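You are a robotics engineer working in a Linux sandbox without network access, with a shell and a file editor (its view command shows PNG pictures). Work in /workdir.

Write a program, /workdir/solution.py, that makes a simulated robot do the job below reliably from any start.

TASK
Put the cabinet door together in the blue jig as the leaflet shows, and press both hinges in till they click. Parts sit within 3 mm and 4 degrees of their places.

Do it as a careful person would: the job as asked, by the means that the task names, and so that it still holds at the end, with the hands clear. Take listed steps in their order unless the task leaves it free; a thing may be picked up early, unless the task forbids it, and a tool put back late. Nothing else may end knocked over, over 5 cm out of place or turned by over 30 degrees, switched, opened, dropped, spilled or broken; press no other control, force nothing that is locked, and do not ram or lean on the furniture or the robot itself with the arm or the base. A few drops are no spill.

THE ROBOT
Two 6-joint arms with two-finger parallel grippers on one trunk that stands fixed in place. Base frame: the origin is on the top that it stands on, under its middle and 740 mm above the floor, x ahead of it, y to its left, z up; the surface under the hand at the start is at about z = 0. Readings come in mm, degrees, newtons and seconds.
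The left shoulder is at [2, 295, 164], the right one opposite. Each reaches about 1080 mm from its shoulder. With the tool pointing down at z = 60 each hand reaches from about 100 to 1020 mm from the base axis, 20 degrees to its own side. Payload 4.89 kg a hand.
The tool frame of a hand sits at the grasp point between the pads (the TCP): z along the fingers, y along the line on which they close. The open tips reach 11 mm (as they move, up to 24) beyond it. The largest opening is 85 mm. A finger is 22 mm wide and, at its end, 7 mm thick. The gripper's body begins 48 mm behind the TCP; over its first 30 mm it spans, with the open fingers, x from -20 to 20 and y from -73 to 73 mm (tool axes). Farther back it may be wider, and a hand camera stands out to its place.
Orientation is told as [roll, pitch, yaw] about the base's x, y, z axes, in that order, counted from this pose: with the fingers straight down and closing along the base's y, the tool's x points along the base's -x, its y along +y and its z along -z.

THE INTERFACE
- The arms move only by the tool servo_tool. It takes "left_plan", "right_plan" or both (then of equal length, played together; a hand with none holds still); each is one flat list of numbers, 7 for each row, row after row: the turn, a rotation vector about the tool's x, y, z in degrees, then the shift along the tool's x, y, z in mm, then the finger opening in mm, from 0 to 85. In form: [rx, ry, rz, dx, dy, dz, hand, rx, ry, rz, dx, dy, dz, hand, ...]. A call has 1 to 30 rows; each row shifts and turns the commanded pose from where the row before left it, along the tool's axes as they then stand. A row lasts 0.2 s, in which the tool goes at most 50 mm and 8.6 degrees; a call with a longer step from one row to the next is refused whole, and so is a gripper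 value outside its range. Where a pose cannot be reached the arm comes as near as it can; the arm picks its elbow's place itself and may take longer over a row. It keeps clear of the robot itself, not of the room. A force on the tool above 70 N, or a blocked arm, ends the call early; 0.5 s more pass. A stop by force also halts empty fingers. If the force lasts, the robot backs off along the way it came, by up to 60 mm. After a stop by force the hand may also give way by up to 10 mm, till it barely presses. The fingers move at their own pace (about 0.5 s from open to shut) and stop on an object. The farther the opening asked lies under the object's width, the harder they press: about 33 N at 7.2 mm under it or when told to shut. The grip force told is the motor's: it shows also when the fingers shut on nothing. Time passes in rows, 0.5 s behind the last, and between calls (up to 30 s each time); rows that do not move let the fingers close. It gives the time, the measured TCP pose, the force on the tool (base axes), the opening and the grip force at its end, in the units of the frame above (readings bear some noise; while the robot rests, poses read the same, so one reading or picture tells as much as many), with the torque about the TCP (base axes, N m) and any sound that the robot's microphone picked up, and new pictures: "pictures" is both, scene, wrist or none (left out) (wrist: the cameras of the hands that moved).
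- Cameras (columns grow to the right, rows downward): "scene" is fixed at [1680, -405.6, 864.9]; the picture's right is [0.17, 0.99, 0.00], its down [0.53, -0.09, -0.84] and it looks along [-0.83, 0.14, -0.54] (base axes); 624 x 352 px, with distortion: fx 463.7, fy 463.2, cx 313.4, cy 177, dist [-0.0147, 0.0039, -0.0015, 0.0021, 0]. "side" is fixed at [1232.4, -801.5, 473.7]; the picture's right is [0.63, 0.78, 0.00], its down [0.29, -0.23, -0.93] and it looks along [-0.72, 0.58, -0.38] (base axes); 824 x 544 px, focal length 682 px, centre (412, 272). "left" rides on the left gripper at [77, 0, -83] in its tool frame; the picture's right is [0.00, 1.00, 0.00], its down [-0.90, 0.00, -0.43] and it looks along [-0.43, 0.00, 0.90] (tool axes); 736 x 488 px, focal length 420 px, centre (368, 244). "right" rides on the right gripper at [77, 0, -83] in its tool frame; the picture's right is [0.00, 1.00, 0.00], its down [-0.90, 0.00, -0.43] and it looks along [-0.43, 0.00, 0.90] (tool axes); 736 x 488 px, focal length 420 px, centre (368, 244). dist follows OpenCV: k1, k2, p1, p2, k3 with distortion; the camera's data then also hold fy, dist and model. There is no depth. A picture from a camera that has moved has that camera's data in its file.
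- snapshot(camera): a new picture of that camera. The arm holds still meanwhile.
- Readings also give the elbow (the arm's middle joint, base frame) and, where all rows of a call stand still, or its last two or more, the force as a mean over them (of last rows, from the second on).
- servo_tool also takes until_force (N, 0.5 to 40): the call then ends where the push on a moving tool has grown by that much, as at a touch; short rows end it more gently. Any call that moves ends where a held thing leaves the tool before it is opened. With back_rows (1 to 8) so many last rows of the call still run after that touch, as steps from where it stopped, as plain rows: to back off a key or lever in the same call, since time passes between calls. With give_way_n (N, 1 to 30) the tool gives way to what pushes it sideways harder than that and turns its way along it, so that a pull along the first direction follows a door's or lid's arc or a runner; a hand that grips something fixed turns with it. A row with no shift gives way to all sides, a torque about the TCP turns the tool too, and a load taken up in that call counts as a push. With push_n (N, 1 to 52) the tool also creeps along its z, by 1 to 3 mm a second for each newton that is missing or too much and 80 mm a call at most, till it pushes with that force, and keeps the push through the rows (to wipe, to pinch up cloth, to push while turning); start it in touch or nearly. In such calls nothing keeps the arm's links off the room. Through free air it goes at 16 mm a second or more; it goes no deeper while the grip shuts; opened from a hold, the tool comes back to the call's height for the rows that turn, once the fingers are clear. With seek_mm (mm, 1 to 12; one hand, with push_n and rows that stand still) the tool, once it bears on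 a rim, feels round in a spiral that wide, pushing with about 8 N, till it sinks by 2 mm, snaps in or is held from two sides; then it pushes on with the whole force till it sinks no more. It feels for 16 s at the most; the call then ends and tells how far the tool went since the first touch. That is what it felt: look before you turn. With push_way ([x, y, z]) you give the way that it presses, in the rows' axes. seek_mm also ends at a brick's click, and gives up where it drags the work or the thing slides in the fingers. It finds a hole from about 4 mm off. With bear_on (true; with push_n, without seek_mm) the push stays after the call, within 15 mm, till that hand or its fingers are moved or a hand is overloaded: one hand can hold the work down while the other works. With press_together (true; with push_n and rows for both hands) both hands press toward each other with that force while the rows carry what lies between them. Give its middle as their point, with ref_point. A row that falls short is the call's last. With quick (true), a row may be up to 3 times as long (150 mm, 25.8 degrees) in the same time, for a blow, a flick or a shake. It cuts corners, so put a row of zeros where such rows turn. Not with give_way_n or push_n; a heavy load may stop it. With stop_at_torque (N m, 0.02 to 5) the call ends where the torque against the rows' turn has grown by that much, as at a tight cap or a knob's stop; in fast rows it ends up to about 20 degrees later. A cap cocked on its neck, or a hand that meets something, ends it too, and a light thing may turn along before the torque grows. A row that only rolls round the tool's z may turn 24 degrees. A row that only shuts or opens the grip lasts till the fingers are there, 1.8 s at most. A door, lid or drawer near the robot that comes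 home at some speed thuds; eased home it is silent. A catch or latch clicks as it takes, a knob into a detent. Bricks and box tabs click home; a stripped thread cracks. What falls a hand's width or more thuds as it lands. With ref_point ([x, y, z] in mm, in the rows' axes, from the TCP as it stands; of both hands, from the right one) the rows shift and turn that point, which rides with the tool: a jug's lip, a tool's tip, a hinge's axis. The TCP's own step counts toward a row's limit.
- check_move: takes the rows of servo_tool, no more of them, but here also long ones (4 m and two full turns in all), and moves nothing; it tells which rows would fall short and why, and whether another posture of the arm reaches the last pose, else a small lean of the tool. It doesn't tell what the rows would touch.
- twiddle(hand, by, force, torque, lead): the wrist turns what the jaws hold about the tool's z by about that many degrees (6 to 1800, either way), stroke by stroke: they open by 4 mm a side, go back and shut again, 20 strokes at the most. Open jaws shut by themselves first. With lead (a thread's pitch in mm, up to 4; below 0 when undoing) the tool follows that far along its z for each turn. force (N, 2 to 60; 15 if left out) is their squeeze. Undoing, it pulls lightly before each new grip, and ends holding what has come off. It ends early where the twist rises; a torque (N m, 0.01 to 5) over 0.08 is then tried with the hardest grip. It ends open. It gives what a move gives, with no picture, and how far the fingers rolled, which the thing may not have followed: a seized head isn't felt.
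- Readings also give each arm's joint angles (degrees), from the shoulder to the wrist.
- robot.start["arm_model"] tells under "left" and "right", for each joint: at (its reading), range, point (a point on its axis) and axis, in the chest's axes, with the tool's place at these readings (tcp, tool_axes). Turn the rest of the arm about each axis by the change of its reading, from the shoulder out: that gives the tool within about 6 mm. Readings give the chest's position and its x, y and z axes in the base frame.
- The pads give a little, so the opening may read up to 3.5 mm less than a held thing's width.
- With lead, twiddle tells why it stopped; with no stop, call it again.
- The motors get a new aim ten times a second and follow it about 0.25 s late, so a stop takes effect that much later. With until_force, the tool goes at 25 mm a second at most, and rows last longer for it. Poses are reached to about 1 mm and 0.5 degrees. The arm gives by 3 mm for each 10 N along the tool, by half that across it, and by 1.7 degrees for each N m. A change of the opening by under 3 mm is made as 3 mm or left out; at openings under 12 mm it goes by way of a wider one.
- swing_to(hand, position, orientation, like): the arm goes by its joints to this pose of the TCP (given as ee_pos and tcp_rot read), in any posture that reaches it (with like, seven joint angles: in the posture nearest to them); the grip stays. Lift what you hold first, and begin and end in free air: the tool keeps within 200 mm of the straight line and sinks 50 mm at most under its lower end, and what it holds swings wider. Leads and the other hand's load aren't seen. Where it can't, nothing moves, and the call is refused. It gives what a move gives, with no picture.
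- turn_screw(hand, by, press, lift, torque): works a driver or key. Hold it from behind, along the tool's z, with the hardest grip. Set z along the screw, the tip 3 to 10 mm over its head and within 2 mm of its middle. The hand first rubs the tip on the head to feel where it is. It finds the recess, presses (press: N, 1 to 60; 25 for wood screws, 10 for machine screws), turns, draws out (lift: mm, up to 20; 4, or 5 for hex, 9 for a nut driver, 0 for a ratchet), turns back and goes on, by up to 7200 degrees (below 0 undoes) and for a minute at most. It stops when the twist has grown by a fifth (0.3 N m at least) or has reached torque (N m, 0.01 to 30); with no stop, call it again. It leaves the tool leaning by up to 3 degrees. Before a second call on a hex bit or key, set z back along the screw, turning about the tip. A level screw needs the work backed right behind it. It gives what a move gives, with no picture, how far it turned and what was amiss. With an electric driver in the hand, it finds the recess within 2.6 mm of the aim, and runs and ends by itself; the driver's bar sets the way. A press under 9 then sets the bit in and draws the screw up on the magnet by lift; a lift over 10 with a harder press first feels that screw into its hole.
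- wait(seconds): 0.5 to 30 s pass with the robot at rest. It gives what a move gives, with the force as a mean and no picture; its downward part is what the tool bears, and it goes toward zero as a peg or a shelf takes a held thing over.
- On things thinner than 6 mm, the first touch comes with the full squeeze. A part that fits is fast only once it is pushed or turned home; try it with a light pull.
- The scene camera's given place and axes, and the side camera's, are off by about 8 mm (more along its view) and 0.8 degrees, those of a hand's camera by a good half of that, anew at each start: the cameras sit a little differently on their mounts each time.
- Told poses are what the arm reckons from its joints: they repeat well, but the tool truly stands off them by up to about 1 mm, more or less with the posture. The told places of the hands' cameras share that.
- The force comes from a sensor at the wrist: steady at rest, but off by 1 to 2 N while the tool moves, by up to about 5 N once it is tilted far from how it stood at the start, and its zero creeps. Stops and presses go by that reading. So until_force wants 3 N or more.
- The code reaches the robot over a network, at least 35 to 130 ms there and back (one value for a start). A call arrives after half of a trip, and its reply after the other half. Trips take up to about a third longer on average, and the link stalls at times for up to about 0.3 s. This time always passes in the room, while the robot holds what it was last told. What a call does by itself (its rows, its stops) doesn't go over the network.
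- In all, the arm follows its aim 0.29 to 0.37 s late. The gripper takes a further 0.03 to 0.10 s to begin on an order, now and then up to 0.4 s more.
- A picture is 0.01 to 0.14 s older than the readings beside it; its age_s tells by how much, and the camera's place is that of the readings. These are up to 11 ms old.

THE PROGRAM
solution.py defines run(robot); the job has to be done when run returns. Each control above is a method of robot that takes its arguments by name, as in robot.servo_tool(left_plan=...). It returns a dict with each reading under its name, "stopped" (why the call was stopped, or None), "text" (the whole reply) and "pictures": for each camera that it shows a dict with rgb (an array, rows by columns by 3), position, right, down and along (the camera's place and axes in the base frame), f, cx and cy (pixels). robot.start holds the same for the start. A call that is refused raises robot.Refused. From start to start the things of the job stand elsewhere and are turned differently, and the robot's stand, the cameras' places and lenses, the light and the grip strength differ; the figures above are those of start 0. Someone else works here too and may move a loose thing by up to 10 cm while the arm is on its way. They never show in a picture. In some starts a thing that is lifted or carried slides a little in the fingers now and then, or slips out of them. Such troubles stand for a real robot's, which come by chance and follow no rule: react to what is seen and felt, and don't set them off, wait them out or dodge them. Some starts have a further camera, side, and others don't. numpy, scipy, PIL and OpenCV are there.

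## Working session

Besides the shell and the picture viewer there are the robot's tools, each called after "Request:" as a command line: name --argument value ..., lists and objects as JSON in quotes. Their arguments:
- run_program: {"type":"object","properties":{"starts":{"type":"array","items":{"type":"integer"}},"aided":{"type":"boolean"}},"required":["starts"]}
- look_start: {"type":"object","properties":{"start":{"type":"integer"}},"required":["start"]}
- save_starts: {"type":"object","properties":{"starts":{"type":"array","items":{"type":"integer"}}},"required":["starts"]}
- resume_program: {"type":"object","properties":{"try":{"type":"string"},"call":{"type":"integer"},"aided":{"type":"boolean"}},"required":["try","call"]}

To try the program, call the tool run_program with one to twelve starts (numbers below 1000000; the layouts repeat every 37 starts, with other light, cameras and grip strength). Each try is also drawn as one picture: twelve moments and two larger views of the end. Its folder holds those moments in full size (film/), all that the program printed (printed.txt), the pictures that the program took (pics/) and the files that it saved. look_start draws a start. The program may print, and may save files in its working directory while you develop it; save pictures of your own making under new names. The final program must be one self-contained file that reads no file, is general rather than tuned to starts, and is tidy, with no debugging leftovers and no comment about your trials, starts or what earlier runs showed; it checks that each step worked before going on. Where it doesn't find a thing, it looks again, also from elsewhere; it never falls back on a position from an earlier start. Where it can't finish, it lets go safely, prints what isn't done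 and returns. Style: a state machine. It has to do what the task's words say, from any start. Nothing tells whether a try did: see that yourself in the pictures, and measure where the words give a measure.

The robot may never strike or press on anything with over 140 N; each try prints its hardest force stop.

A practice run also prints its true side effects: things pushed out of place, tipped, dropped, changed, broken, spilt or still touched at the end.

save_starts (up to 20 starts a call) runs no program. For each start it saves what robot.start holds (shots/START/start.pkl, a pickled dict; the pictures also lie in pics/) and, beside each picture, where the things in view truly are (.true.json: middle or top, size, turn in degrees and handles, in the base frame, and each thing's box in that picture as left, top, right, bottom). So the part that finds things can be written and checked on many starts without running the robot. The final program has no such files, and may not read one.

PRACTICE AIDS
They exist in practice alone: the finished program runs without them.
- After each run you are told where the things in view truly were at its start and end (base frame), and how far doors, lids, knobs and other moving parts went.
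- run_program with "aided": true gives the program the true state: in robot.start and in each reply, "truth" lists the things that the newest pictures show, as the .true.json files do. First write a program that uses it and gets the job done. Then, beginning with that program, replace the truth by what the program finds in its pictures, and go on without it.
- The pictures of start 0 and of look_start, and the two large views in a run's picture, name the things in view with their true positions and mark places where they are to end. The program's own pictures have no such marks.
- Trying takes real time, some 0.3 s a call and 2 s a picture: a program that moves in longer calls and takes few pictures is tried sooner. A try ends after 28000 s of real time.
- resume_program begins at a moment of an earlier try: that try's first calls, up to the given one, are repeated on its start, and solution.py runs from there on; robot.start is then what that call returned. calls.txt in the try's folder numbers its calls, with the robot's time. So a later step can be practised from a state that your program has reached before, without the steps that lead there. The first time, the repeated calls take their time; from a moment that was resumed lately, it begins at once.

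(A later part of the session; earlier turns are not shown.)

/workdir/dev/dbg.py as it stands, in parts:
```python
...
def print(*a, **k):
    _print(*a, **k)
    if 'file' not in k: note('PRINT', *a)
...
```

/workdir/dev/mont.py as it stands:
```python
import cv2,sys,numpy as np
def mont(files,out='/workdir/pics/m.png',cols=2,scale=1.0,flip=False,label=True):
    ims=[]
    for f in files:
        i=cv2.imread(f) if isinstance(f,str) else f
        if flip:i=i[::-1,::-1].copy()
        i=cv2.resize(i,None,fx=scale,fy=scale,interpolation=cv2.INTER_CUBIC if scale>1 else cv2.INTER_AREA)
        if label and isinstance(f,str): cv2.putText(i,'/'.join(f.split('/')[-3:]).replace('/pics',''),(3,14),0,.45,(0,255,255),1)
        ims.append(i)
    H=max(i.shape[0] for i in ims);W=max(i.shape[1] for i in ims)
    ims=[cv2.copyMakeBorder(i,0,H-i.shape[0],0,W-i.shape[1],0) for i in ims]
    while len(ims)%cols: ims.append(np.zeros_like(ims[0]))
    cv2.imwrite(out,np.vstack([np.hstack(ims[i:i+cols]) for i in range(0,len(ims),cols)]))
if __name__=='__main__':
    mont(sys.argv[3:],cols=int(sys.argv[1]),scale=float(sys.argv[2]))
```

```bash
cd /workdir; grep -v "hardest press" runs/022_start8/printed.txt | awk '/choose panel/{f=1} f' | cut -c1-190 | head -230
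```

```text
choose panel [0.] [  0.  40. 133.]
STATE locate 450.30 206
   panel [295.1  40.4  74.2] x [ 1. -0.  0.] up [ 0. -0.  1.] sup 0.76 185 cover 0.94
again the panel is not made out
STATE locate 460.70 210
   panel [295.4  39.4  72.4] x [ 1.  0. -0.] up [-0.  0.  1.] sup 0.67 312 cover 0.96
STATE plan 473.30 214
plan right line_up 4.57 29.60 [-0.   0.  24.4] [ 0.  0. -1.] [-1.  0. -0.] [  0.09  39.51 133.    -0.    -0.    -0.05]
STATE take 473.30 214
there panel 1.00 72.00 1.00 [-0.    0.01 -1.81 -0.01 -0.3  -0.15]
there panel 1.00 38.00 1.00 [-0.   -0.1  -3.09  0.02 -0.9  -0.18]
gripped 6.00 [0.1 0.8 0. ] [ 0.23 -0.05 -0.32 -0.12  0.01  0.28]
STATE carry 492.50 222
STATE line_up 497.70 223
weak 0.67
measured [ 0.33 -0.06  5.28 -0.32 -0.49 -0.37] sup 0.87 135 kit 0.92 [0.88 0.92 1.  ]
gate [ -0.15   0.85 130.27  -0.16   0.09  -0.09]
weak 0.78
measured [-0.77  0.31 -0.66 -0.01 -0.12  0.08] sup 0.78 260 kit 0.92 [0.89 0.9  0.64]
gate [ -0.42   0.56 130.21  -0.07  -0.03  -0.08]
STATE insert 522.30 236
steered [ -0.37   0.08 130.96   0.23   1.76  -0.09]
lead [ -0.65   0.5  130.66   0.23   1.76  -0.09] [-1.2  -0.21 -0.2 ] [ 0.03 -0.17 -0.02] -0.01
lead [ -0.72   0.85 128.76   0.23   1.76  -0.09] [-0.71 -0.28  0.2 ] [ 0.03 -0.13 -0.02] -0.03
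lead [ -0.72   0.85 128.36   0.23   1.76  -0.09] [-0.85 -0.28 -0.1 ] [ 0.03 -0.13 -0.02] -0.01
lead [ -0.58   0.85 126.56   0.23   1.76  -0.09] [-0.57  0.42 -0.3 ] [-0.07 -0.08  0.  ] -0.01
lead [ -0.58   0.85 126.16   0.23   1.76  -0.09] [-0.28  0.14 -0.  ] [-0.03 -0.04 -0.01] -0.00
lead [ -0.72   0.71 124.66   0.23   1.76  -0.09] [-0.49  0.21  0.3 ] [-0.04 -0.08 -0.02] -0.01
lead [ -0.79   0.78 124.16   0.23   1.76  -0.09] [-0.64  0.35  0.1 ] [-0.06 -0.11 -0.02] -0.02
lead [ -0.72   0.71 122.76   0.23   1.76  -0.09] [-0.71  0.   -0.2 ] [-0.01 -0.08 -0.01] 0.01
lead [ -0.72   0.71 122.36   0.23   1.76  -0.09] [-0.42 -0.14  0.6 ] [-0.   -0.04 -0.01] 0.02
lead [ -0.86   0.85 122.05   0.23   1.46  -0.09] [-1.91 -0.07  2.5 ] [-0.   -0.3  -0.01] -0.03
lead [ -0.57   0.56 120.65   0.23   1.36  -0.09] [-2.12  0.    3.3 ] [ 0.01 -0.35 -0.01] -0.05
hop [1. 0. 0.] [-1.   0.2]
lead [  0.27   0.42 121.36   0.23   1.66  -0.09] [-0.78 -0.35  0.5 ] [ 0.02 -0.16 -0.01] -0.06
lead [  0.27   0.42 121.36   0.23   1.66  -0.09] [-1.06 -0.49  0.7 ] [ 0.04 -0.2  -0.01] -0.05
lead [  0.49   0.35 120.85   0.23   1.36  -0.09] [-1.77  0.07  3.  ] [-0.   -0.31  0.  ] -0.06
hop [1. 0. 0.] [-1.    0.2  -1.99]
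lead [ -1.78   0.5  121.15   0.23   1.56  -0.09] [-0.92 -0.35  1.3 ] [ 0.05 -0.21  0.  ] -0.07
lead [ -1.49   0.35 120.85   0.23   1.36  -0.09] [-1.7  -0.14  3.5 ] [ 0.03 -0.3   0.01] -0.05
hop [1. 0. 0.] [-1.    0.2  -1.99 -3.05]
lead [ -2.84   0.71 121.36   0.23   1.66  -0.09] [0.07 0.21 0.2 ] [-0.01 -0.06  0.  ] -0.07
lead [ -2.84   0.71 121.26   0.23   1.66  -0.09] [-0.35 -0.07  0.4 ] [ 0.01 -0.11  0.  ] -0.06
lead [ -2.55   0.71 120.44   0.23   1.36  -0.09] [-1.27  0.14  3.6 ] [ 0.01 -0.28  0.01] -0.09
hop [1. 0. 0.] [-1.    0.2  -1.99 -3.05  1.12]
lead [  1.47   0.64 121.56   0.23   1.76  -0.09] [-0.85  0.    0.1 ] [-0.03 -0.14 -0.01] -0.03
lead [  1.33   0.63 120.75   0.23   1.46  -0.09] [-1.98 -0.56  3.1 ] [ 0.08 -0.33 -0.01] -0.05
again the panel does not go home
STATE line_up 563.90 277
measured [-0.26  0.69 -1.53  0.28 -0.33  0.02] sup 0.88 258 kit 0.89 [0.84 0.89 0.67]
gate [ -1.27   1.31 131.38   0.11   0.03  -0.4 ]
measured [-1.25  0.28 -1.05  0.14  0.21  0.11] sup 0.86 252 kit 0.89 [0.85 0.84 0.71]
gate [ -1.4    1.47 131.13   0.25   0.24  -0.25]
STATE insert 587.60 291
steered [ -0.61   0.2  130.8    0.06   1.45  -0.25]
lead [ -0.47   0.34 129.4    0.06   1.45  -0.25] [-0.21  0.07  1.  ] [-0.02 -0.04  0.  ] -0.00
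lead [ -0.47   0.34 129.1    0.06   1.45  -0.25] [-0.35  0.21  1.  ] [-0.03 -0.06 -0.01] -0.00
lead [ -0.61   0.06 127.4    0.06   1.45  -0.25] [-0.78  0.35  0.8 ] [-0.05 -0.11 -0.01] 0.00
lead [ -0.61   0.06 127.     0.06   1.45  -0.25] [-0.71  0.42  0.8 ] [-0.06 -0.1  -0.02] 0.00
lead [ -0.54   0.27 125.7    0.06   1.45  -0.25] [-0.49  0.64  0.3 ] [-0.06 -0.08  0.01] -0.01
lead [ -0.47   0.2  124.5    0.06   1.45  -0.25] [-0.21 -0.35  0.7 ] [ 0.06 -0.04  0.01] -0.01
lead [ -0.47   0.2  124.1    0.06   1.45  -0.25] [-0.28 -0.28  0.8 ] [ 0.04 -0.06  0.01] -0.01
lead [ -0.4    0.27 122.6    0.06   1.45  -0.25] [-0.42  0.    1.  ] [ 0.02 -0.06  0.01] -0.00
lead [ -0.4    0.27 122.2    0.06   1.45  -0.25] [-0.57 -0.28  1.1 ] [ 0.06 -0.08  0.01] -0.00
lead [ -0.47   0.2  120.4    0.06   1.45  -0.25] [-0.28  0.28  0.5 ] [-0.03 -0.04  0.02] -0.00
lead [ -0.54   0.27 120.1    0.06   1.45  -0.25] [-0.07  0.07  0.5 ] [-0.   -0.01  0.02] -0.00
lead [ -0.68   0.55 118.5    0.06   1.45  -0.25] [-0.21  0.07  0.4 ] [ 0.01 -0.04  0.02] -0.00
lead [ -0.68   0.55 118.2    0.06   1.45  -0.25] [-0.21  0.35  0.4 ] [-0.04 -0.04  0.03] -0.00
lead [ -0.54   0.26 116.8    0.06   1.45  -0.25] [-0.28  0.14  0.6 ] [-0.   -0.04  0.  ] -0.00
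lead [ -0.54   0.41 116.3    0.06   1.45  -0.25] [-0.21  0.35  0.7 ] [-0.04 -0.04  0.01] -0.00
lead [ -0.68   0.4  114.5    0.06   1.45  -0.25] [-0.21  0.21  0.6 ] [-0.01 -0.04 -0.01] -0.01
lead [ -0.68   0.4  114.2    0.06   1.45  -0.25] [-0.5   0.07  0.7 ] [-0.   -0.07 -0.01] -0.00
lead [ -0.96   0.26 112.9   -0.04   1.45  -0.24] [-0.5  -0.07  1.1 ] [-0.02 -0.05  0.03] 0.02
lead [ -0.68   0.26 111.5    0.06   1.45  -0.25] [-0.5   0.07  1.5 ] [-0.01 -0.11  0.03] -0.03
lead [ -0.75   0.33 111.1    0.06   1.45  -0.25] [-0.42  0.14  1.5 ] [-0.02 -0.09  0.03] -0.03
lead [ -0.75   0.33 109.5    0.06   1.45  -0.25] [-1.27  0.57  1.1 ] [-0.07 -0.2   0.04] -0.02
lead [ -0.75   0.47 109.2    0.06   1.45  -0.25] [-1.06  0.21  1.3 ] [-0.01 -0.17  0.03] -0.02
lead [ -0.89   0.33 107.8    0.06   1.45  -0.25] [-0.92  0.78  0.9 ] [-0.08 -0.13  0.05] -0.01
lead [ -0.89   0.33 107.4    0.06   1.45  -0.25] [-0.99  0.57  0.9 ] [-0.06 -0.15  0.04] -0.01
lead [ -0.96   0.26 105.6    0.06   1.45  -0.25] [-0.5  -0.64  0.3 ] [ 0.11 -0.1   0.03] -0.03
lead [ -1.83   0.03 104.74   0.15   0.35  -0.25] [-0.42  0.57  1.2 ] [-0.06 -0.07  0.02] -0.01
lead [-1.75  0.09 80.14  0.15  0.35 -0.25] [-0.42 -0.42  0.9 ] [ 0.07 -0.04  0.01] 0.02
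lead [-2.03  0.22 55.64  0.15  0.35 -0.25] [-1.2   0.07  1.  ] [-0.02 -0.19  0.04] -0.03
lead [-2.6   0.62 30.34  0.15  0.35 -0.15] [-0.28 -0.71  0.4 ] [ 0.05 -0.06  0.04] -0.02
lead [-2.45  0.48 13.44  0.15  0.35 -0.25] [-0.85 -0.14  0.8 ] [ 0.01 -0.12  0.03] -0.00
lead [-2.66  0.4  12.14  0.15  0.35 -0.15] [-0.42  0.14  1.4 ] [-0.02 -0.04  0.05] 0.03
lead [-2.52  0.54 10.74  0.15  0.35 -0.15] [-0.14  0.28  1.2 ] [-0.04 -0.01  0.05] 0.01
lead [-2.52  0.54  9.34  0.15  0.35 -0.15] [-0.64  0.21  0.8 ] [-0.04 -0.06  0.05] 0.02
lead [-2.66  0.54  7.94  0.15  0.35 -0.15] [-0.64  0.21  1.1 ] [ 0.01 -0.04  0.12] 0.05
lead [-2.38  0.4   5.34  0.15  0.35 -0.15] [-0.35  0.21  1.3 ] [-0.05 -0.04  0.11] 0.02
lead [-3.16  0.74  4.43  0.05  0.35 -0.14] [-0.5  -0.92  1.1 ] [-0.03 -0.04  0.13] 0.03
lead [-2.87  0.61  3.14  0.15  0.35 -0.15] [-0.21 -0.07  1.2 ] [-0.04  0.01  0.1 ] 0.04
lead [-2.94  0.68  1.84  0.15  0.35 -0.15] [-0.5   0.21  1.  ] [-0.03 -0.06  0.11] 0.01
lead [-3.01  0.6   0.83  0.15  0.25 -0.15] [-0.14  0.43  1.5 ] [-0.06 -0.12  0.1 ] -0.10
lead [-2.94  0.53  0.63  0.14  0.15 -0.15] [-1.27  0.71  4.  ] [-0.06 -0.24  0.1 ] -0.06
STATE release 637.50 334
released [-2.76  0.99 -0.    0.15 -0.04 -0.21] 0.90
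release: the panel has not stayed in its place
STATE recover 642.60 338
STATE survey 656.40 342
kit [ 497.43 -152.28   -0.2     0.05    0.07  134.99] 0.85 [array([-1.66,  3.41, -9.82, -0.22,  0.18,  0.15]), array([ -0.86,   4.23, -17.12,  -0.17,  -0.13,  -0.17])]
there rail 0.79 1177.40 0.99 [ 0.02 -0.01 -0.06  0.02 -0.04  0.04]
there rail 0.81 1597.29 0.98 [ 0.   -0.05 -0.03 -0.08 -0.01  0.05]
   panel [ -0.7  34.4 132.9] x [ 1. -0. -0.] up [-0.  -0.1  1. ] sup 0.74 873 cover 0
   plain stile [ 0.1 39.8 52.7] x [ 1. -0.  0.] up [0.   0.01 1.  ] sup 0.46 153 cover 0
   bored stile [  -0.  -124.6   41. ] x [ 1. -0. -0.] up [-0. -0.  1.] sup 0.94 1047 cover 0
   rail [122.   39.5 134.2] x [ 1. -0. -0.] up [-0. -0.  1.] sup 0.80 1436 cover 0
   rail [-121.7   40.3  134.5] x [-1.   -0.01  0.  ] up [0. 0. 1.] sup 0.84 978 cover 0
   hinge [ 235.2 -109.7   27.1] x [-0.  1.  0.] up [0.   0.01 1.  ] sup 0.85 939 cover 0
   hinge [416.6 -66.   23.1] x [ 0.77  0.52 -0.36] up [-0.36  0.22  0.9 ] sup 0.81 974 cover 0
STATE choose 725.80 372
choose panel [0.] [  0.  40. 133.]
STATE locate 725.80 372
   panel [ -5.2  39.  124.9] x [ 1.   -0.   -0.01] up [-0.01 -0.14  0.99] sup 0.84 322 cover 0.99
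STATE plan 762.50 378
plan right line_up 4.57 29.60 [-0.   0.  24.4] [ 0.  0. -1.] [1. 0. 0.] [  0.25  40.07 133.    -0.     0.    -0.25]
STATE take 762.50 378
there panel 0.42 71.00 1.00 [ 0.    0.12  0.06 -0.05 -0.01  1.06]
again the panel has moved
STATE locate 775.90 382
   panel [ -8.4  33.3 131.2] x [ 1.   -0.01  0.01] up [ 0.01 -0.11  0.99] sup 0.71 281 cover 1.00
STATE plan 788.60 387
plan right line_up 4.57 29.60 [-0.   0.  24.4] [ 0.  0. -1.] [-1.  0. -0.] [  0.25  40.07 133.    -0.     0.    -0.25]
STATE take 788.60 387
there panel 0.99 72.00 1.00 [ 0.   -0.71 -2.11  0.28 -0.28 -0.05]
there panel 1.00 38.00 1.00 [-0.   -0.6  -3.38  0.24 -1.16 -0.1 ]
gripped 7.20 [-8.  -8.8  2.9] [ 0.85  3.54 -0.53 -2.35  0.   -0.21]
STATE carry 811.90 396
   # 397 ['heard: thud'] {'heard': 'thud'}
STATE line_up 814.50 397
weak 0.22
measured [13.12 -0.07 10.77  0.92 -1.36 -1.24] sup 0.72 129 kit 0.88 [0.85 0.3  0.21]
gate [ -0.37  -0.38 130.26   0.08   0.24   0.03]
weak 0.66
measured [-0.32 -0.11  0.46 -0.29 -0.19 -0.11] sup 0.66 209 kit 0.90 [0.96 0.32 0.29]
gate [ -0.75  -0.05 130.43   0.18   0.37   0.23]
STATE insert 837.70 409
steered [  0.3   -0.27 130.55   0.06   1.26  -0.07]
lead [  0.23  -0.22 129.45   0.06   1.26  -0.17] [-0.99  0.28  0.1 ] [-0.04 -0.13 -0.03] -0.00
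lead [  0.08  -0.22 128.75   0.06   1.26  -0.17] [-1.13  0.14 -0.3 ] [-0.01 -0.15 -0.03] 0.00
lead [  0.23  -0.37 127.25   0.06   1.26  -0.17] [-1.56 -0.14  0.2 ] [ 0.03 -0.2  -0.03] 0.01
lead [  0.23  -0.37 126.85   0.06   1.26  -0.17] [-1.48 -0.21  0.1 ] [ 0.04 -0.19 -0.03] 0.01
lead [  0.22  -0.23 125.25   0.06   1.26  -0.17] [-1.63 -0.21  0.7 ] [ 0.03 -0.21 -0.01] 0.01
lead [  0.23  -0.21 124.95   0.06   1.26  -0.07] [-1.63 -0.35  0.9 ] [ 0.06 -0.23 -0.01] -0.00
lead [  0.51  -0.37 123.35   0.06   1.26  -0.17] [-1.41  0.28  1.  ] [-0.03 -0.2   0.  ] -0.00
lead [  0.51  -0.37 123.05   0.06   1.26  -0.17] [-1.34  0.21  1.  ] [-0.02 -0.18  0.  ] 0.01
lead [  0.15  -0.44 121.35   0.06   1.26  -0.17] [-0.85 -0.28  1.1 ] [ 0.03 -0.11 -0.01] 0.01
lead [  0.22  -0.37 120.95   0.06   1.26  -0.17] [-1.06 -0.21  1.1 ] [ 0.02 -0.15 -0.01] 0.00
lead [  0.15  -0.44 119.65   0.06   1.26  -0.17] [-0.78  0.5   1.  ] [-0.07 -0.11 -0.02] -0.00
lead [  0.15  -0.59 118.35   0.06   1.26  -0.17] [-0.92 -0.35  0.4 ] [ 0.06 -0.15 -0.01] -0.02
lead [ -0.41   0.26 117.75   0.06   1.26  -0.17] [-1.06 -0.64  0.7 ] [ 0.1  -0.16 -0.02] -0.01
lead [ -0.2    0.19 117.05   0.06   1.26  -0.17] [-0.85 -0.71  0.4 ] [ 0.12 -0.12 -0.02] -0.00
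lead [ -0.13   0.4  115.25   0.06   1.26  -0.17] [-0.99 -0.71  0.9 ] [ 0.1  -0.14 -0.02] -0.00
lead [ -0.13   0.4  114.85   0.06   1.26  -0.17] [-0.64 -0.78  0.8 ] [ 0.12 -0.08 -0.02] 0.01
lead [ -0.13   0.54 113.65   0.06   1.26  -0.17] [-0.64  0.07  1.1 ] [ 0.   -0.08 -0.02] 0.01
lead [ -0.13   0.54 113.25   0.06   1.26  -0.17] [-0.57  0.    1.  ] [ 0.01 -0.07 -0.02] 0.01
lead [ -0.27   0.39 111.65   0.06   1.26  -0.17] [-0.57  0.    0.5 ] [ 0.02 -0.08 -0.01] 0.00
lead [ -1.12  -0.03 111.15   0.06   1.26  -0.17] [-0.28  0.14 -0.1 ] [-0.01 -0.01  0.  ] 0.02
lead [ -1.05   0.04 109.45   0.06   1.26  -0.17] [-0.07 -0.21  0.4 ] [ 0.04  0.01 -0.02] 0.02
lead [ -1.05   0.04 109.05   0.06   1.26  -0.17] [-0.21 -0.21  0.5 ] [ 0.03 -0.   -0.02] 0.03
lead [ -0.98  -0.18 107.55   0.06   1.26  -0.17] [-0.07 -0.21  0.9 ] [ 0.01  0.   -0.  ] 0.02
lead [ -0.91  -0.11 107.15   0.06   1.26  -0.17] [-0.07 -0.35  1.  ] [ 0.03  0.   -0.  ] 0.02
lead [ -0.77   0.18 105.65   0.06   1.26  -0.17] [ 0.   -0.56  1.  ] [ 0.07 -0.   -0.01] 0.01
lead [ -0.75  -0.19 104.27  -0.21  -0.14  -0.16] [-1.13 -0.28  0.5 ] [ 0.05 -0.16  0.01] -0.01
lead [-1.46 -0.5  79.47 -0.21 -0.14 -0.16] [-1.13 -0.42  0.5 ] [ 0.07 -0.16  0.01] -0.00
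lead [-2.31 -1.09 55.07 -0.21 -0.14 -0.16] [-0.92  0.07  1.1 ] [-0.01 -0.11  0.02] 0.01
lead [-2.6  -1.4  29.87 -0.21 -0.14 -0.16] [-0.78  0.35  1.  ] [-0.03 -0.11 -0.01] -0.00
   # 444 ["stopped in row 9 (right hand): the force on the tool changed by as much as was asked; the commanded pose now lies on the row's line, as far along as the tool got"] {}
lead [-2.56 -1.88 17.87 -0.2  -0.54 -0.06] [-1.27  0.43  2.3 ] [-0.08 -0.14  0.02] 0.04
lead [-3.04 -1.29 19.07  0.19 -0.23 -0.07] [-0.28  0.    0.8 ] [ 0.01 -0.06  0.02] -0.02
   # 447 ["stopped in row 3 (right hand): the force on the tool changed by as much as was asked; the commanded pose now lies on the row's line, as far along as the tool got"] {}
lead [-2.72 -1.49 17.74  0.2  -0.53 -0.07] [-0.57  0.    1.5 ] [ 0.   -0.04  0.  ] 0.04
lead [-3.51 -0.77 18.94 -0.11 -0.04 -0.06] [-1.48 -0.78  0.2 ] [ 0.11 -0.22  0.  ] -0.02
   # 450 ["stopped in row 3 (right hand): the force on the tool changed by as much as was asked; the commanded pose now lies on the row's line, as far along as the tool got"] {}
lead [-3.46 -0.96 17.8  -0.   -0.34  0.03] [-1.7   0.14  2.5 ] [-0.04 -0.22  0.  ] 0.02
lead [-3.6  -0.82 19.   -0.   -0.34  0.03] [-1.56  0.28  0.4 ] [-0.04 -0.21  0.  ] -0.00
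   # 453 ["stopped in row 3 (right hand): the force on the tool changed by as much as was asked; the commanded pose now lies on the row's line, as far along as the tool got"] {}
lead [-3.53 -0.89 17.8  -0.   -0.34  0.03] [-1.63  0.92  1.9 ] [-0.11 -0.25  0.  ] -0.02
again the panel does not go home
STATE line_up 902.00 459
weak 0.47
measured [ 1.45  0.79  4.53  0.15 -1.61  0.29] sup 0.70 226 kit 0.86 [0.97 0.33 0.39]
gate [ -3.95  -1.83 131.31   0.2    0.15   0.27]
weak 0.34
measured [-6.21  0.31 -9.8   1.1   1.54 -0.52] sup 0.61 313 kit 0.84 [0.92 0.32 0.  ]
weak 0.57
measured [ -7.06   1.88 -10.42   1.92   1.76   0.08] sup 0.57 431 kit 0.82 [0.95 0.32 0.1 ]
measured [ -7.58   4.26 -11.47   2.17   2.19   1.33] sup 0.85 681 kit 0.85 [0.93 0.29 0.12]
gate [ -4.27  -1.89 131.38   0.3    0.41   0.18]
STATE insert 948.50 482
steered [  0.14  -0.3  130.43  -0.08   1.71  -0.21]
lead [  0.28  -0.44 129.94  -0.08   1.61  -0.21] [-0.28 -0.42  1.1 ] [ 0.06 -0.08 -0.01] -0.04
lead [  0.35  -0.37 128.54  -0.08   1.61  -0.21] [-0.57 -0.14  0.9 ] [ 0.02 -0.11  0.  ] -0.02
lead [  0.28  -0.3  128.14  -0.08   1.61  -0.21] [-0.78 -0.35  0.7 ] [ 0.06 -0.13  0.01] -0.02
lead [  0.28  -0.3  126.44  -0.08   1.61  -0.21] [-0.57 -0.71  0.5 ] [ 0.09 -0.11  0.  ] -0.03
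lead [  0.21  -0.23 126.04  -0.08   1.61  -0.21] [-0.28 -0.56  0.7 ] [ 0.08 -0.08  0.  ] -0.04
lead [  0.21  -0.24 124.54  -0.08   1.61  -0.21] [-0.71 -0.71  0.6 ] [ 0.1  -0.13  0.01] -0.03
lead [  0.21  -0.24 124.24  -0.08   1.61  -0.21] [-0.57 -0.71  0.6 ] [ 0.12 -0.12  0.01] -0.04
lead [ -0.64  -0.95 122.34  -0.08   1.61  -0.21] [-0.21 -0.64  0.4 ] [ 0.1  -0.06  0.01] -0.03
lead [ -0.64  -0.95 122.04  -0.08   1.61  -0.21] [-0.28 -0.85  0.3 ] [ 0.12 -0.06  0.01] -0.02
lead [ -0.78  -0.66 120.54  -0.08   1.61  -0.21] [-0.21 -0.92  0.7 ] [ 0.13 -0.04  0.01] -0.00
lead [ -0.5   -0.95 119.04  -0.08   1.61  -0.21] [ 0.   -0.99  0.5 ] [ 0.16 -0.01 -0.01] -0.00
lead [ -0.5   -0.95 118.64  -0.08   1.61  -0.21] [-0.07 -1.06  0.6 ] [ 0.17 -0.01 -0.01] -0.00
lead [ -0.92  -0.95 117.34  -0.08   1.61  -0.21] [-0.07 -0.92  0.7 ] [ 0.16 -0.03 -0.01] -0.01
lead [ -0.71  -0.74 116.84  -0.08   1.61  -0.21] [-0.28 -0.85  0.8 ] [ 0.16 -0.06 -0.01] -0.01
lead [ -0.85  -1.02 115.44  -0.08   1.61  -0.21] [ 0.14 -0.71  0.9 ] [ 0.12 -0.01 -0.02] -0.02
lead [ -0.78  -0.95 114.94  -0.08   1.61  -0.21] [ 0.35 -0.78  0.7 ] [ 0.14  0.03 -0.02] -0.02
lead [ -0.85  -0.89 113.14  -0.08   1.61  -0.21] [ 0.14 -0.85  0.7 ] [ 0.16 -0.   -0.02] -0.01
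lead [ -0.85  -0.89 112.74  -0.08   1.61  -0.21] [ 0.07 -0.78  0.6 ] [ 0.14 -0.01 -0.02] -0.02
lead [ -0.78  -0.96 111.14  -0.08   1.61  -0.21] [ 0.14 -0.42  0.8 ] [ 0.08 -0.01 -0.01] -0.02
lead [ -0.85  -0.89 110.74  -0.08   1.61  -0.21] [-0.14 -0.42  1.  ] [ 0.08 -0.05 -0.01] -0.02
lead [ -0.99  -0.75 109.14  -0.08   1.61  -0.21] [ 0.14 -0.42  1.1 ] [ 0.08 -0.02  0.  ] -0.03
lead [ -0.99  -0.75 108.64  -0.08   1.61  -0.21] [-0.28 -0.14  1.1 ] [ 0.04 -0.08  0.01] -0.03
lead [ -0.71  -1.03 107.24  -0.08   1.61  -0.21] [ 0.07 -0.35  0.6 ] [ 0.07 -0.03  0.  ] -0.03
lead [ -0.78  -0.96 106.74  -0.08   1.61  -0.21] [-0.28  0.    0.7 ] [ 0.03 -0.08  0.  ] -0.04
lead [ -0.66  -1.21 105.64  -0.01  -0.09  -0.21] [-0.42 -0.99  0.6 ] [ 0.16 -0.08  0.02] -0.03
lead [ -0.87  -1.14 104.04  -0.01  -0.09  -0.21] [-0.28 -0.85  0.6 ] [ 0.13 -0.08  0.01] -0.04
lead [-0.88 -1.17 79.44 -0.01 -0.09 -0.21] [-0.21 -0.49  1.1 ] [ 0.08 -0.08  0.01] -0.05
lead [-1.24 -1.41 54.73 -0.01  0.01 -0.21] [ 0.35 -0.07  0.5 ] [0.03 0.04 0.02] -0.00
lead [-2.31 -1.09 29.93 -0.01  0.01 -0.21] [-0.49 -0.64  0.7 ] [ 0.11 -0.08  0.02] -0.02
lead [-2.24 -1.04 13.04 -0.01 -0.09 -0.21] [ 0.07 -0.07  0.6 ] [ 0.01 -0.01  0.01] -0.02
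lead [-2.38 -1.18 11.74 -0.01 -0.09 -0.21] [-0.35  0.21  1.  ] [-0.01 -0.08  0.  ] -0.03
lead [-2.17 -1.25 10.84 -0.01 -0.09 -0.21] [-0.14 -0.42  2.3 ] [ 0.1  -0.08  0.01] -0.06
lead [-2.17 -1.25 10.84 -0.01 -0.09 -0.21] [-0.56  0.01  4.6 ] [ 0.07 -0.16  0.01] -0.07
lead [-2.09 -1.47 10.75 -0.01 -0.19 -0.21] [-0.28  0.44  9.8 ] [ 0.13 -0.21  0.01] -0.15
hop [0. 1. 0.] [-1.54 -2.31]
lead [-2.87 -2.53 10.84 -0.01 -0.09 -0.21] [0.57 0.29 6.7 ] [ 0.14 -0.1   0.  ] -0.16
hop [0. 1. 0.] [-1.54 -2.31 -0.33]
lead [-2.16 -0.41 10.47 -0.01 -0.29 -0.21] [-1.06 -0.63  3.4 ] [ 0.12 -0.16  0.01] -0.01
lead [-2.38  0.27  7.83  0.19  0.01  0.08] [-0.14  0.71  1.9 ] [ 0.18 -0.11  0.2 ] -0.08
```

```bash
cd /workdir; ls runs/022_start8 | grep jpg | tr '\n' ' '
```

```text
d01_survey.jpg d02_locate.jpg d03_measure.jpg d04_measure.jpg d05_measure.jpg d06_released.jpg d07_locate.jpg d08_measure.jpg d09_measure.jpg d10_measure.jpg d11_measure.jpg d12_released.jpg d13_locate.jpg d14_measure.jpg d15_measure.jpg d16_released.jpg d17_locate.jpg d18_locate.jpg d19_there.jpg d20_measure.jpg d21_measure.jpg d22_measure.jpg d23_measure.jpg d24_released.jpg d25_survey.jpg d26_locate.jpg d27_there.jpg d28_locate.jpg d29_there.jpg d30_measure.jpg d31_measure.jpg d32_measure.jpg d33_measure.jpg d34_measure.jpg d35_measure.jpg d36_released.jpg d37_there.jpg d38_survey.jpg d39_locate.jpg d40_there.jpg d41_measure.jpg d42_measure.jpg d43_measure.jpg d44_released.jpg d45_locate.jpg d46_measure.jpg d47_measure.jpg d48_released.jpg d49_locate.jpg d50_measure.jpg d51_measure.jpg d52_released.jpg d53_locate.jpg d54_there.jpg d55_measure.jpg d56_measure.jpg d57_released.jpg d58_locate.jpg d59_there.jpg d60_measure.jpg d61_measure.jpg d62_released.jpg d63_locate.jpg d64_measure.jpg d65_measure.jpg d66_measure.jpg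 d67_measure.jpg d68_released.jpg d69_locate.jpg d70_locate.jpg d71_measure.jpg d72_measure.jpg d73_released.jpg d74_check.jpg 
```

View /workdir/runs/022_start8/d21_measure.jpg

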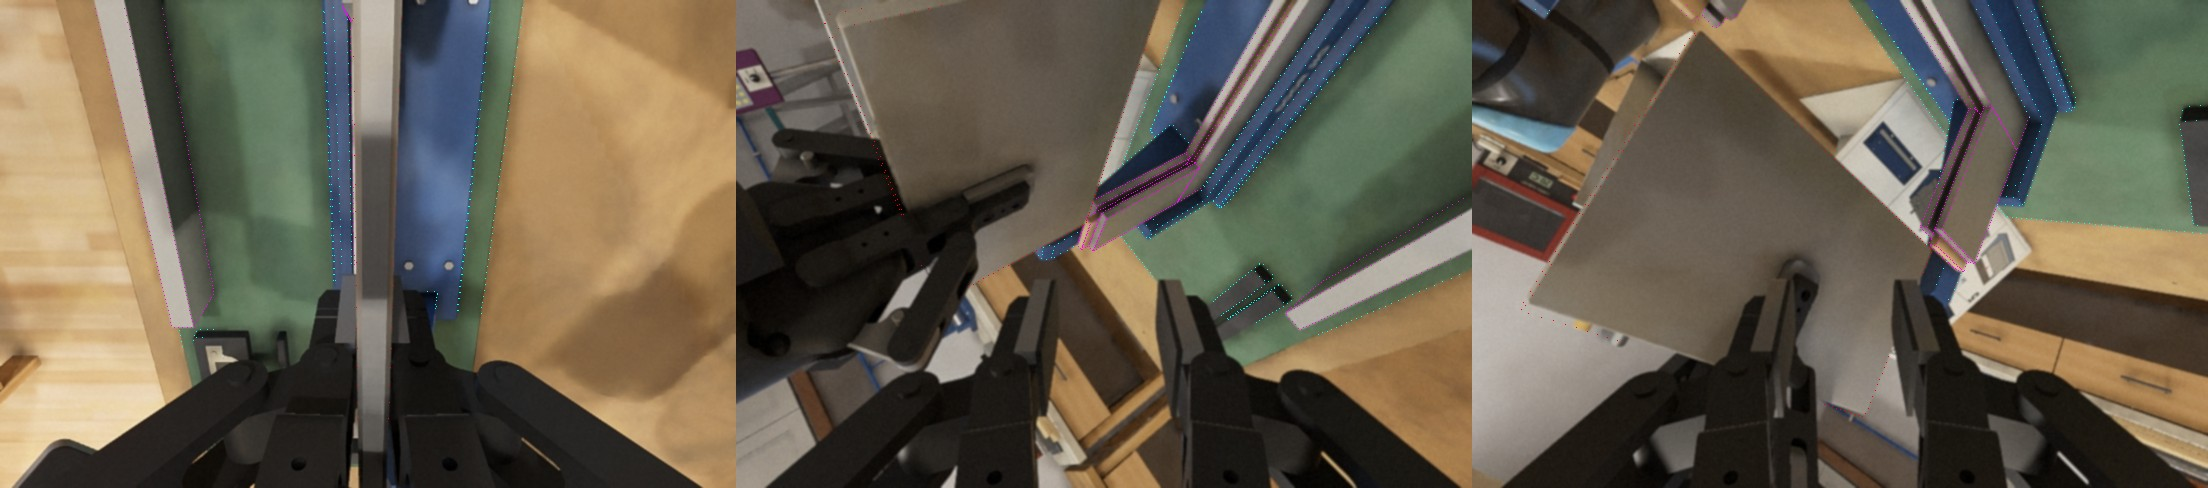

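View /workdir/runs/022_start8/d18_locate.jpg

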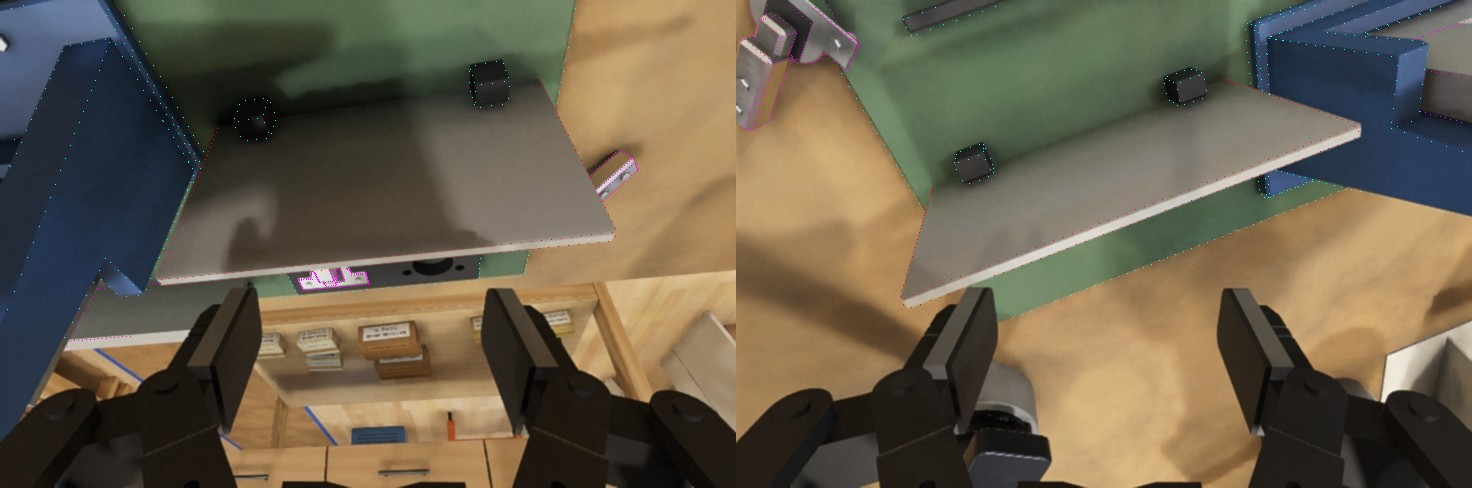

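```bash
cd /workdir; python - <<'E'
import json,glob
for s in range(27):
    f=sorted(glob.glob(f'shots/{s}/pics/*scene*.true.json'))
    d=json.load(open(f[0]))
    if s==0: print(json.dumps(d)[:1500])
    items=d if isinstance(d,list) else d.get('things',d)
    print(s,[(t['name'][:14],t.get('size')) for t in items if any(k in t['name'] for k in('panel','rail','stile'))])
E
```

```text
{"time_s": 0.0, "things": [{"name": "plain stile", "centre": [540.0, -182.0, 41.0], "size": [300.0, 19.0, 57.0], "yaw": 135.0, "tilt": 0, "foot_top_z": [12.0, 69.0], "box": [290, 173, 351, 237]}, {"name": "tenoned rail", "centre": [618.0, -426.0, 28.0], "size": [57.0, 19.0, 124.0], "yaw": 172.0, "tilt": 90, "foot_top_z": [12.0, 43.0], "box": [222, 221, 266, 241]}, {"name": "tenoned rail", "centre": [741.0, -455.0, 22.0], "size": [57.0, 19.0, 124.0], "yaw": 85.0, "tilt": 90, "foot_top_z": [12.0, 31.0], "box": [223, 246, 247, 280]}, {"name": "door panel", "centre": [262.0, -42.0, 74.0], "size": [203.0, 6.0, 123.0], "yaw": 135.0, "tilt": 0, "foot_top_z": [12.0, 135.0], "box": [330, 122, 362, 173]}, {"name": "bored stile", "centre": [587.0, -134.0, 41.0], "size": [300.0, 57.0, 19.0], "yaw": -45.0, "tilt": 90, "foot_top_z": [12.0, 69.0], "box": [309, 179, 369, 245]}, {"name": "press-in hinge", "centre": [394.0, 5.0, 29.0], "size": [62.0, 82.0, 29.0], "yaw": -45.0, "tilt": 0, "foot_top_z": [15.0, 44.0], "box": [357, 168, 383, 184]}, {"name": "press-in hinge", "centre": [342.0, 140.0, 22.0], "size": [62.0, 82.0, 29.0], "yaw": 100.0, "tilt": 37, "foot_top_z": [-20.0, 65.0], "box": [392, 156, 408, 176]}, {"name": "door leaflet", "centre": [472.0, -601.0, 133.0], "size": [420.0, 193.0, 265.0], "yaw": 131.0, "tilt": 0, "foot_top_z": [0.0, 265.0], "box": [93, 110, 249, 264]}, {"name": "door jig", "centre":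 [449.0, -272.0, 119.0], "size": [350.0, 125.0, 214.0], "yaw": 135.0, "tilt": 0, "f
0 [('plain stile', [300.0, 19.0, 57.0]), ('tenoned rail', [57.0, 19.0, 124.0]), ('tenoned rail', [57.0, 19.0, 124.0]), ('door panel', [203.0, 6.0, 123.0]), ('bored stile', [300.0, 57.0, 19.0])]
1 [('plain stile', [300.0, 19.0, 57.0]), ('tenoned rail', [57.0, 19.0, 124.0]), ('tenoned rail', [57.0, 19.0, 124.0]), ('door panel', [203.0, 6.0, 123.0]), ('bored stile', [300.0, 57.0, 19.0])]
2 [('plain stile', [300.0, 19.0, 57.0]), ('tenoned rail', [57.0, 19.0, 124.0]), ('tenoned rail', [57.0, 19.0, 124.0]), ('door panel', [203.0, 6.0, 123.0]), ('bored stile', [300.0, 57.0, 19.0])]
3 [('plain stile', [300.0, 19.0, 57.0]), ('tenoned rail', [57.0, 19.0, 124.0]), ('tenoned rail', [57.0, 19.0, 124.0]), ('door panel', [203.0, 6.0, 123.0]), ('bored stile', [300.0, 57.0, 19.0])]
4 [('plain stile', [300.0, 19.0, 57.0]), ('tenoned rail', [57.0, 19.0, 124.0]), ('tenoned rail', [57.0, 19.0, 124.0]), ('door panel', [203.0, 6.0, 123.0]), ('bored stile', [300.0, 57.0, 19.0])]
5 [('plain stile', [300.0, 19.0, 57.0]), ('tenoned rail', [57.0, 19.0, 124.0]), ('tenoned rail', [57.0, 19.0, 124.0]), ('door panel', [203.0, 6.0, 123.0]), ('bored stile', [300.0, 57.0, 19.0])]
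6 [('plain stile', [300.0, 19.0, 57.0]), ('tenoned rail', [57.0, 19.0, 124.0]), ('tenoned rail', [57.0, 19.0, 124.0]), ('door panel', [203.0, 6.0, 123.0]), ('bored stile', [300.0, 57.0, 19.0])]
7 [('plain stile', [300.0, 19.0, 57.0]), ('tenoned rail', [57.0, 19.0, 124.0]), ('tenoned rail', [57.0, 19.0, 124.0]), ('door panel', [203.0, 6.0, 123.0]), ('bored stile', [300.0, 57.0, 19.0])]
8 [('plain stile', [300.0, 19.0, 57.0]), ('tenoned rail', [57.0, 19.0, 124.0]), ('tenoned rail', [57.0, 19.0, 124.0]), ('door panel', [203.0, 6.0, 123.0]), ('bored stile', [300.0, 57.0, 19.0])]
9 [('plain stile', [300.0, 19.0, 57.0]), ('tenoned rail', [57.0, 19.0, 124.0]), ('tenoned rail', [57.0, 19.0, 124.0]), ('door panel', [203.0, 6.0, 123.0]), ('bored stile', [300.0, 57.0, 19.0])]
10 [('plain stile', [300.0, 19.0, 57.0]), ('tenoned rail', [57.0, 19.0, 124.0]), ('tenoned rail', [57.0, 19.0, 124.0]), ('door panel', [203.0, 6.0, 123.0]), ('bored stile', [300.0, 57.0, 19.0])]
11 [('plain stile', [300.0, 19.0, 57.0]), ('tenoned rail', [57.0, 19.0, 124.0]), ('tenoned rail', [57.0, 19.0, 124.0]), ('door panel', [203.0, 6.0, 123.0]), ('bored stile', [300.0, 57.0, 19.0])]
12 [('plain stile', [300.0, 19.0, 57.0]), ('tenoned rail', [57.0, 19.0, 124.0]), ('tenoned rail', [57.0, 19.0, 124.0]), ('door panel', [203.0, 6.0, 123.0]), ('bored stile', [300.0, 57.0, 19.0])]
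13 [('plain stile', [300.0, 19.0, 57.0]), ('tenoned rail', [57.0, 19.0, 124.0]), ('tenoned rail', [57.0, 19.0, 124.0]), ('door panel', [203.0, 6.0, 123.0]), ('bored stile', [300.0, 57.0, 19.0])]
14 [('plain stile', [300.0, 19.0, 57.0]), ('tenoned rail', [57.0, 19.0, 124.0]), ('tenoned rail', [57.0, 19.0, 124.0]), ('door panel', [203.0, 6.0, 123.0]), ('bored stile', [300.0, 57.0, 19.0])]
15 [('plain stile', [300.0, 19.0, 57.0]), ('tenoned rail', [57.0, 19.0, 124.0]), ('tenoned rail', [57.0, 19.0, 124.0]), ('door panel', [203.0, 6.0, 123.0]), ('bored stile', [300.0, 57.0, 19.0])]
16 [('plain stile', [300.0, 19.0, 57.0]), ('tenoned rail', [57.0, 19.0, 124.0]), ('tenoned rail', [57.0, 19.0, 124.0]), ('door panel', [203.0, 6.0, 123.0]), ('bored stile', [300.0, 57.0, 19.0])]
17 [('plain stile', [300.0, 19.0, 57.0]), ('tenoned rail', [57.0, 19.0, 124.0]), ('tenoned rail', [57.0, 19.0, 124.0]), ('door panel', [203.0, 6.0, 123.0]), ('bored stile', [300.0, 57.0, 19.0])]
18 [('plain stile', [300.0, 19.0, 57.0]), ('tenoned rail', [57.0, 19.0, 124.0]), ('tenoned rail', [57.0, 19.0, 124.0]), ('door panel', [203.0, 6.0, 123.0]), ('bored stile', [300.0, 57.0, 19.0])]
19 [('plain stile', [300.0, 19.0, 57.0]), ('tenoned rail', [57.0, 19.0, 124.0]), ('tenoned rail', [57.0, 19.0, 124.0]), ('door panel', [203.0, 6.0, 123.0]), ('bored stile', [300.0, 57.0, 19.0])]
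20 [('plain stile', [300.0, 19.0, 57.0]), ('tenoned rail', [57.0, 19.0, 124.0]), ('tenoned rail', [57.0, 19.0, 124.0]), ('door panel', [203.0, 6.0, 123.0]), ('bored stile', [300.0, 57.0, 19.0])]
21 [('plain stile', [300.0, 19.0, 57.0]), ('tenoned rail', [57.0, 19.0, 124.0]), ('tenoned rail', [57.0, 19.0, 124.0]), ('door panel', [203.0, 6.0, 123.0]), ('bored stile', [300.0, 57.0, 19.0])]
22 [('plain stile', [300.0, 19.0, 57.0]), ('tenoned rail', [57.0, 19.0, 124.0]), ('tenoned rail', [57.0, 19.0, 124.0]), ('door panel', [203.0, 6.0, 123.0]), ('bored stile', [300.0, 57.0, 19.0])]
23 [('plain stile', [300.0, 19.0, 57.0]), ('tenoned rail', [57.0, 19.0, 124.0]), ('tenoned rail', [57.0, 19.0, 124.0]), ('door panel', [203.0, 6.0, 123.0]), ('bored stile', [300.0, 57.0, 19.0])]
24 [('plain stile', [300.0, 19.0, 57.0]), ('tenoned rail', [57.0, 19.0, 124.0]), ('tenoned rail', [57.0, 19.0, 124.0]), ('door panel', [203.0, 6.0, 123.0]), ('bored stile', [300.0, 57.0, 19.0])]
25 [('plain stile', [300.0, 19.0, 57.0]), ('tenoned rail', [57.0, 19.0, 124.0]), ('tenoned rail', [57.0, 19.0, 124.0]), ('door panel', [203.0, 6.0, 123.0]), ('bored stile', [300.0, 57.0, 19.0])]
26 [('plain stile', [300.0, 19.0, 57.0]), ('tenoned rail', [57.0, 19.0, 124.0]), ('tenoned rail', [57.0, 19.0, 124.0]), ('door panel', [203.0, 6.0, 123.0]), ('bored stile', [300.0, 57.0, 19.0])]
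```

```bash
cd /workdir; cat dev/data.py; ls runs/022_start8/pics | head -20; cat runs/022_start8/pics/$(ls runs/022_start8/pics | grep json | sed -n 8p); for s in 0 1 3 6 8 13 23 26; do grep "^kit" runs/022_start$s/printed.txt | head -1; done
```

```text
import sys,glob,json,pickle,time,os;sys.path.insert(0,'/workdir');sys.path.insert(0,'/workdir/dev')
import numpy as np,cv2
np.set_printoptions(precision=2,suppress=True,linewidth=170)
import lib as S
from lib import *
from lay import things
from mont import mont
STARTS=[0,1,2,4,5,8,13,16,19,23,25,26]
def pic(f):
    j=json.load(open(f[:-4]+'.json'));j['rgb']=cv2.imread(f)[...,::-1];return j
def survey(s):
    d=sorted(glob.glob(f'/workdir/runs/00[78]_start{s}'))[0]
    kit,rec=pickle.load(open(d+'/survey.pkl','rb'))
    fs=[f for f in sorted(glob.glob(d+'/pics/*.png')) if '/000_' not in f]
    fingers=Solids.around(gripper_clouds(85)).at(inv(CAMERA))
    return kit,[View(pic(f),c,np.eye(4),fingers,b) for f,(c,t,b) in zip(fs,rec)]
def truth(s):
    os.chdir('/workdir');T=things(s)
    b=[t for t in T if t['name']=='door panel'][0]
    K=shift(b['centre'][0],b['centre'][1],0)@turn(Z,135)@shift(-295,-40,0)
    return K,T
def draw(view,things,scale=1,col=None,solids=None):
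    im=cv2.resize(view.image[...,::-1].clip(0,255).astype(np.uint8),None,fx=scale,fy=scale,interpolation=cv2.INTER_CUBIC)
    solids=solids or solids_of(things)
    for i,t in enumerate(things):
        P=moved(t.pose,t.shape.edges);P=P[view.shows(P,solids)]
        c=(255,255,0) if t.kind=='kit' else [(0,0,255),(255,0,255),(0,255,255),(0,140,255)][i%4]
        for u in view.pixels(P): cv2.circle(im,tuple(((u+.5)*scale-.5).round().astype(int)),0 if scale<2 else 1,c,-1)
    return im
def calibrated(s):
    K0,V=survey(s);K,P,mounts,vp=pickle.load(open('/workdir/dev/cal.pkl','rb'))[s]
    for v,(p,w) in zip(V,vp):
        v.pose,v.wobble=p,w;v.fingers=Solids.around(gripper_clouds(85)).at(inv(CAMERA@mounts[v.camera]))
    return V,Thing('kit',K),[Thing('bored stile',P[0]),Thing('panel',P[1])],mounts
def load_shot(f):
    """views, things, part of a dumped shot"""
    d=os.path.dirname(f);V,T,P=pickle.load(open(f,'rb'));js={g:json.load(open(g[:-4]+'.json')) for g in sorted(glob.glob(d+'/pics/*.png'))}
    out=[]
    for c,told,p,w,fi,b in V:
        m=[g for g,j in js.items() if g.endswith(c+'.png') and np.linalg.norm(np.array(j['position'])-told[:3,3])<.12]
        v=View(pic(m[0]),c,np.eye(4),fi and Solids(fi),b);v.pose,v.wobble=p,w;v.files=m;out.append(v)
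    return out,[Thing(*t) for t in T],P and Thing(*P)
import builtins
def note(*a):
    print(*[('%.2f' % x if isinstance(x, (float, np.floating)) else x) for x in a], flush=True)
S.note=note;S.shot=lambda *a:0;S.tell=lambda *a:0
from fake import Fake
def job_from(s,things):
    """a job on the kinematic fake with these things known"""
    j=Job(Fake(s,S));c=j.cell;c.kit.pose=things[0].pose;c.parts=list(things[1:]);c.park(j.watcher)
    for pl in j.places:
        for p in c.parts:
            if p.kind==pl.kind and np.linalg.norm((inv(c.kit.pose)@p.pose)[:3,3]-pl.pose[:3,3])<6: pl.part=p
    return j
def job_at(run,call,state='*'):
    import re
    d=pickle.load(open(sorted(glob.glob(f'/workdir/runs/{run}/s{call:03d}_{state}.pkl'),key=os.path.getmtime)[-1],'rb'))
    n=int(re.search(r'start(\d+)',run)[1])%37
    job=Job(Fake(n if n<27 else 0,S));c=job.cell;allp=job.places+job.stands
    c.kit.pose,c.mounts,c.parts=d['kit'],d['mounts'],[Thing(*p) for p in d['parts']]
    at=lambda L,i:None if i is None else L[i]
    for p,i in zip(job.places,d['fitted']): p.part=at(c.parts,i)
    for h,(aim,asked,held,grasp,width) in d['arms'].items():
        a=c.arms[h];c.robot.T[h]=aim;a.aim,a.asked=aim,(width if held is not None else asked);a.play(aim[None])
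        a.held,a.grasp,a.width=at(c.parts,held),grasp,width
    job.part,job.target,job.place,job.alike=at(c.parts,d.get('part')),at(allp,d.get('target')),at(allp,d.get('place')),d.get('alike')
    job.worker,job.origin=c.arms[d['worker']],d.get('origin')
    mk=lambda g:g and GRIPS['hinge'][0].but(**dict(g,onward=mk(g.get('onward'))))
    job.grip=mk(d.get('grip'))
    if d.get('then'): job.then=getattr(job,d['then'])
    for p,k in zip(job.places,d.get('clicked',[])): p.clicked=k
    job.in_doubt=False
    return job
000_left.json
000_left.png
000_right.json
000_right.png
000_scene.json
000_scene.png
000_side.json
000_side.png
004_left.json
004_left.png
006_left.json
006_left.png
010_left.json
010_left.png
012_left.json
012_left.png
019_right.json
019_right.png
021_right.json
021_right.png
{"position": [229.1, 32.6, 399.3], "right": [-0.6976, 0.7161, -0.0233], "down": [0.7126, 0.6969, 0.0808], "along": [0.0741, 0.0398, -0.9964], "f": 420.2, "cx": 368.0, "cy": 244.0, "age_s": 0.049}kit [ 497.7  -222.83    0.69    0.04   -0.06  135.05] 0.88 [array([-2.97,  1.7 , -6.06,  0.08, -0.59, -0.05]), array([-3.37, -0.12, -1.08,  0.23, -0.41,  0.1 ])]
kit [ 533.11 -186.96    0.2     0.03   -0.05  135.03] 0.86 [array([-0.82, -1.98,  0.02, -0.2 , -0.15, -0.3 ]), array([ 4.13,  2.52, -3.08,  0.15, -0.09, -0.17])]
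kit [ 463.83 -187.28    0.83   -0.02   -0.05  135.04] 0.88 [array([-3.56,  2.46, -6.65, -0.09, -0.11,  0.01]), array([ 0.63,  2.  , 11.13,  0.26, -0.29, -0.05])]
kit [ 533.74 -258.06    0.66    0.02   -0.01  134.99] 0.87 [array([ 1.61,  1.59,  2.05,  0.52, -0.49, -0.03]), array([-0.84, -3.23, -0.64,  0.1 , -0.3 ,  0.05])]
kit [ 497.41 -152.36   -0.43    0.01    0.04  135.02] 0.87 [array([ -1.23,   3.37, -10.07,  -0.24,   0.14,   0.14]), array([ -0.88,   4.02, -17.19,  -0.2 ,  -0.14,  -0.16])]
kit [ 464.48 -186.79    0.32   -0.04   -0.04  135.02] 0.83 [array([-3.98, -2.05, -0.69,  0.35,  0.14,  0.05]), array([ 2.03,  1.19, -3.65, -0.03, -0.5 , -0.04])]
kit [ 534.61 -186.72    0.22   -0.01   -0.02  134.94] 0.83 [array([ 0.74, -1.71,  0.91, -0.11, -0.11, -0.29]), array([-0.04,  2.87, -8.72, -0.19,  0.07,  0.09])]
kit [ 569.76 -221.41    1.72    0.01   -0.03  135.17] 0.80 [array([-0.69, -3.62,  7.65, -0.15,  0.39, -0.3 ]), array([ 2.7 , -2.8 ,  6.81, -0.28, -0.2 , -0.13])]
```

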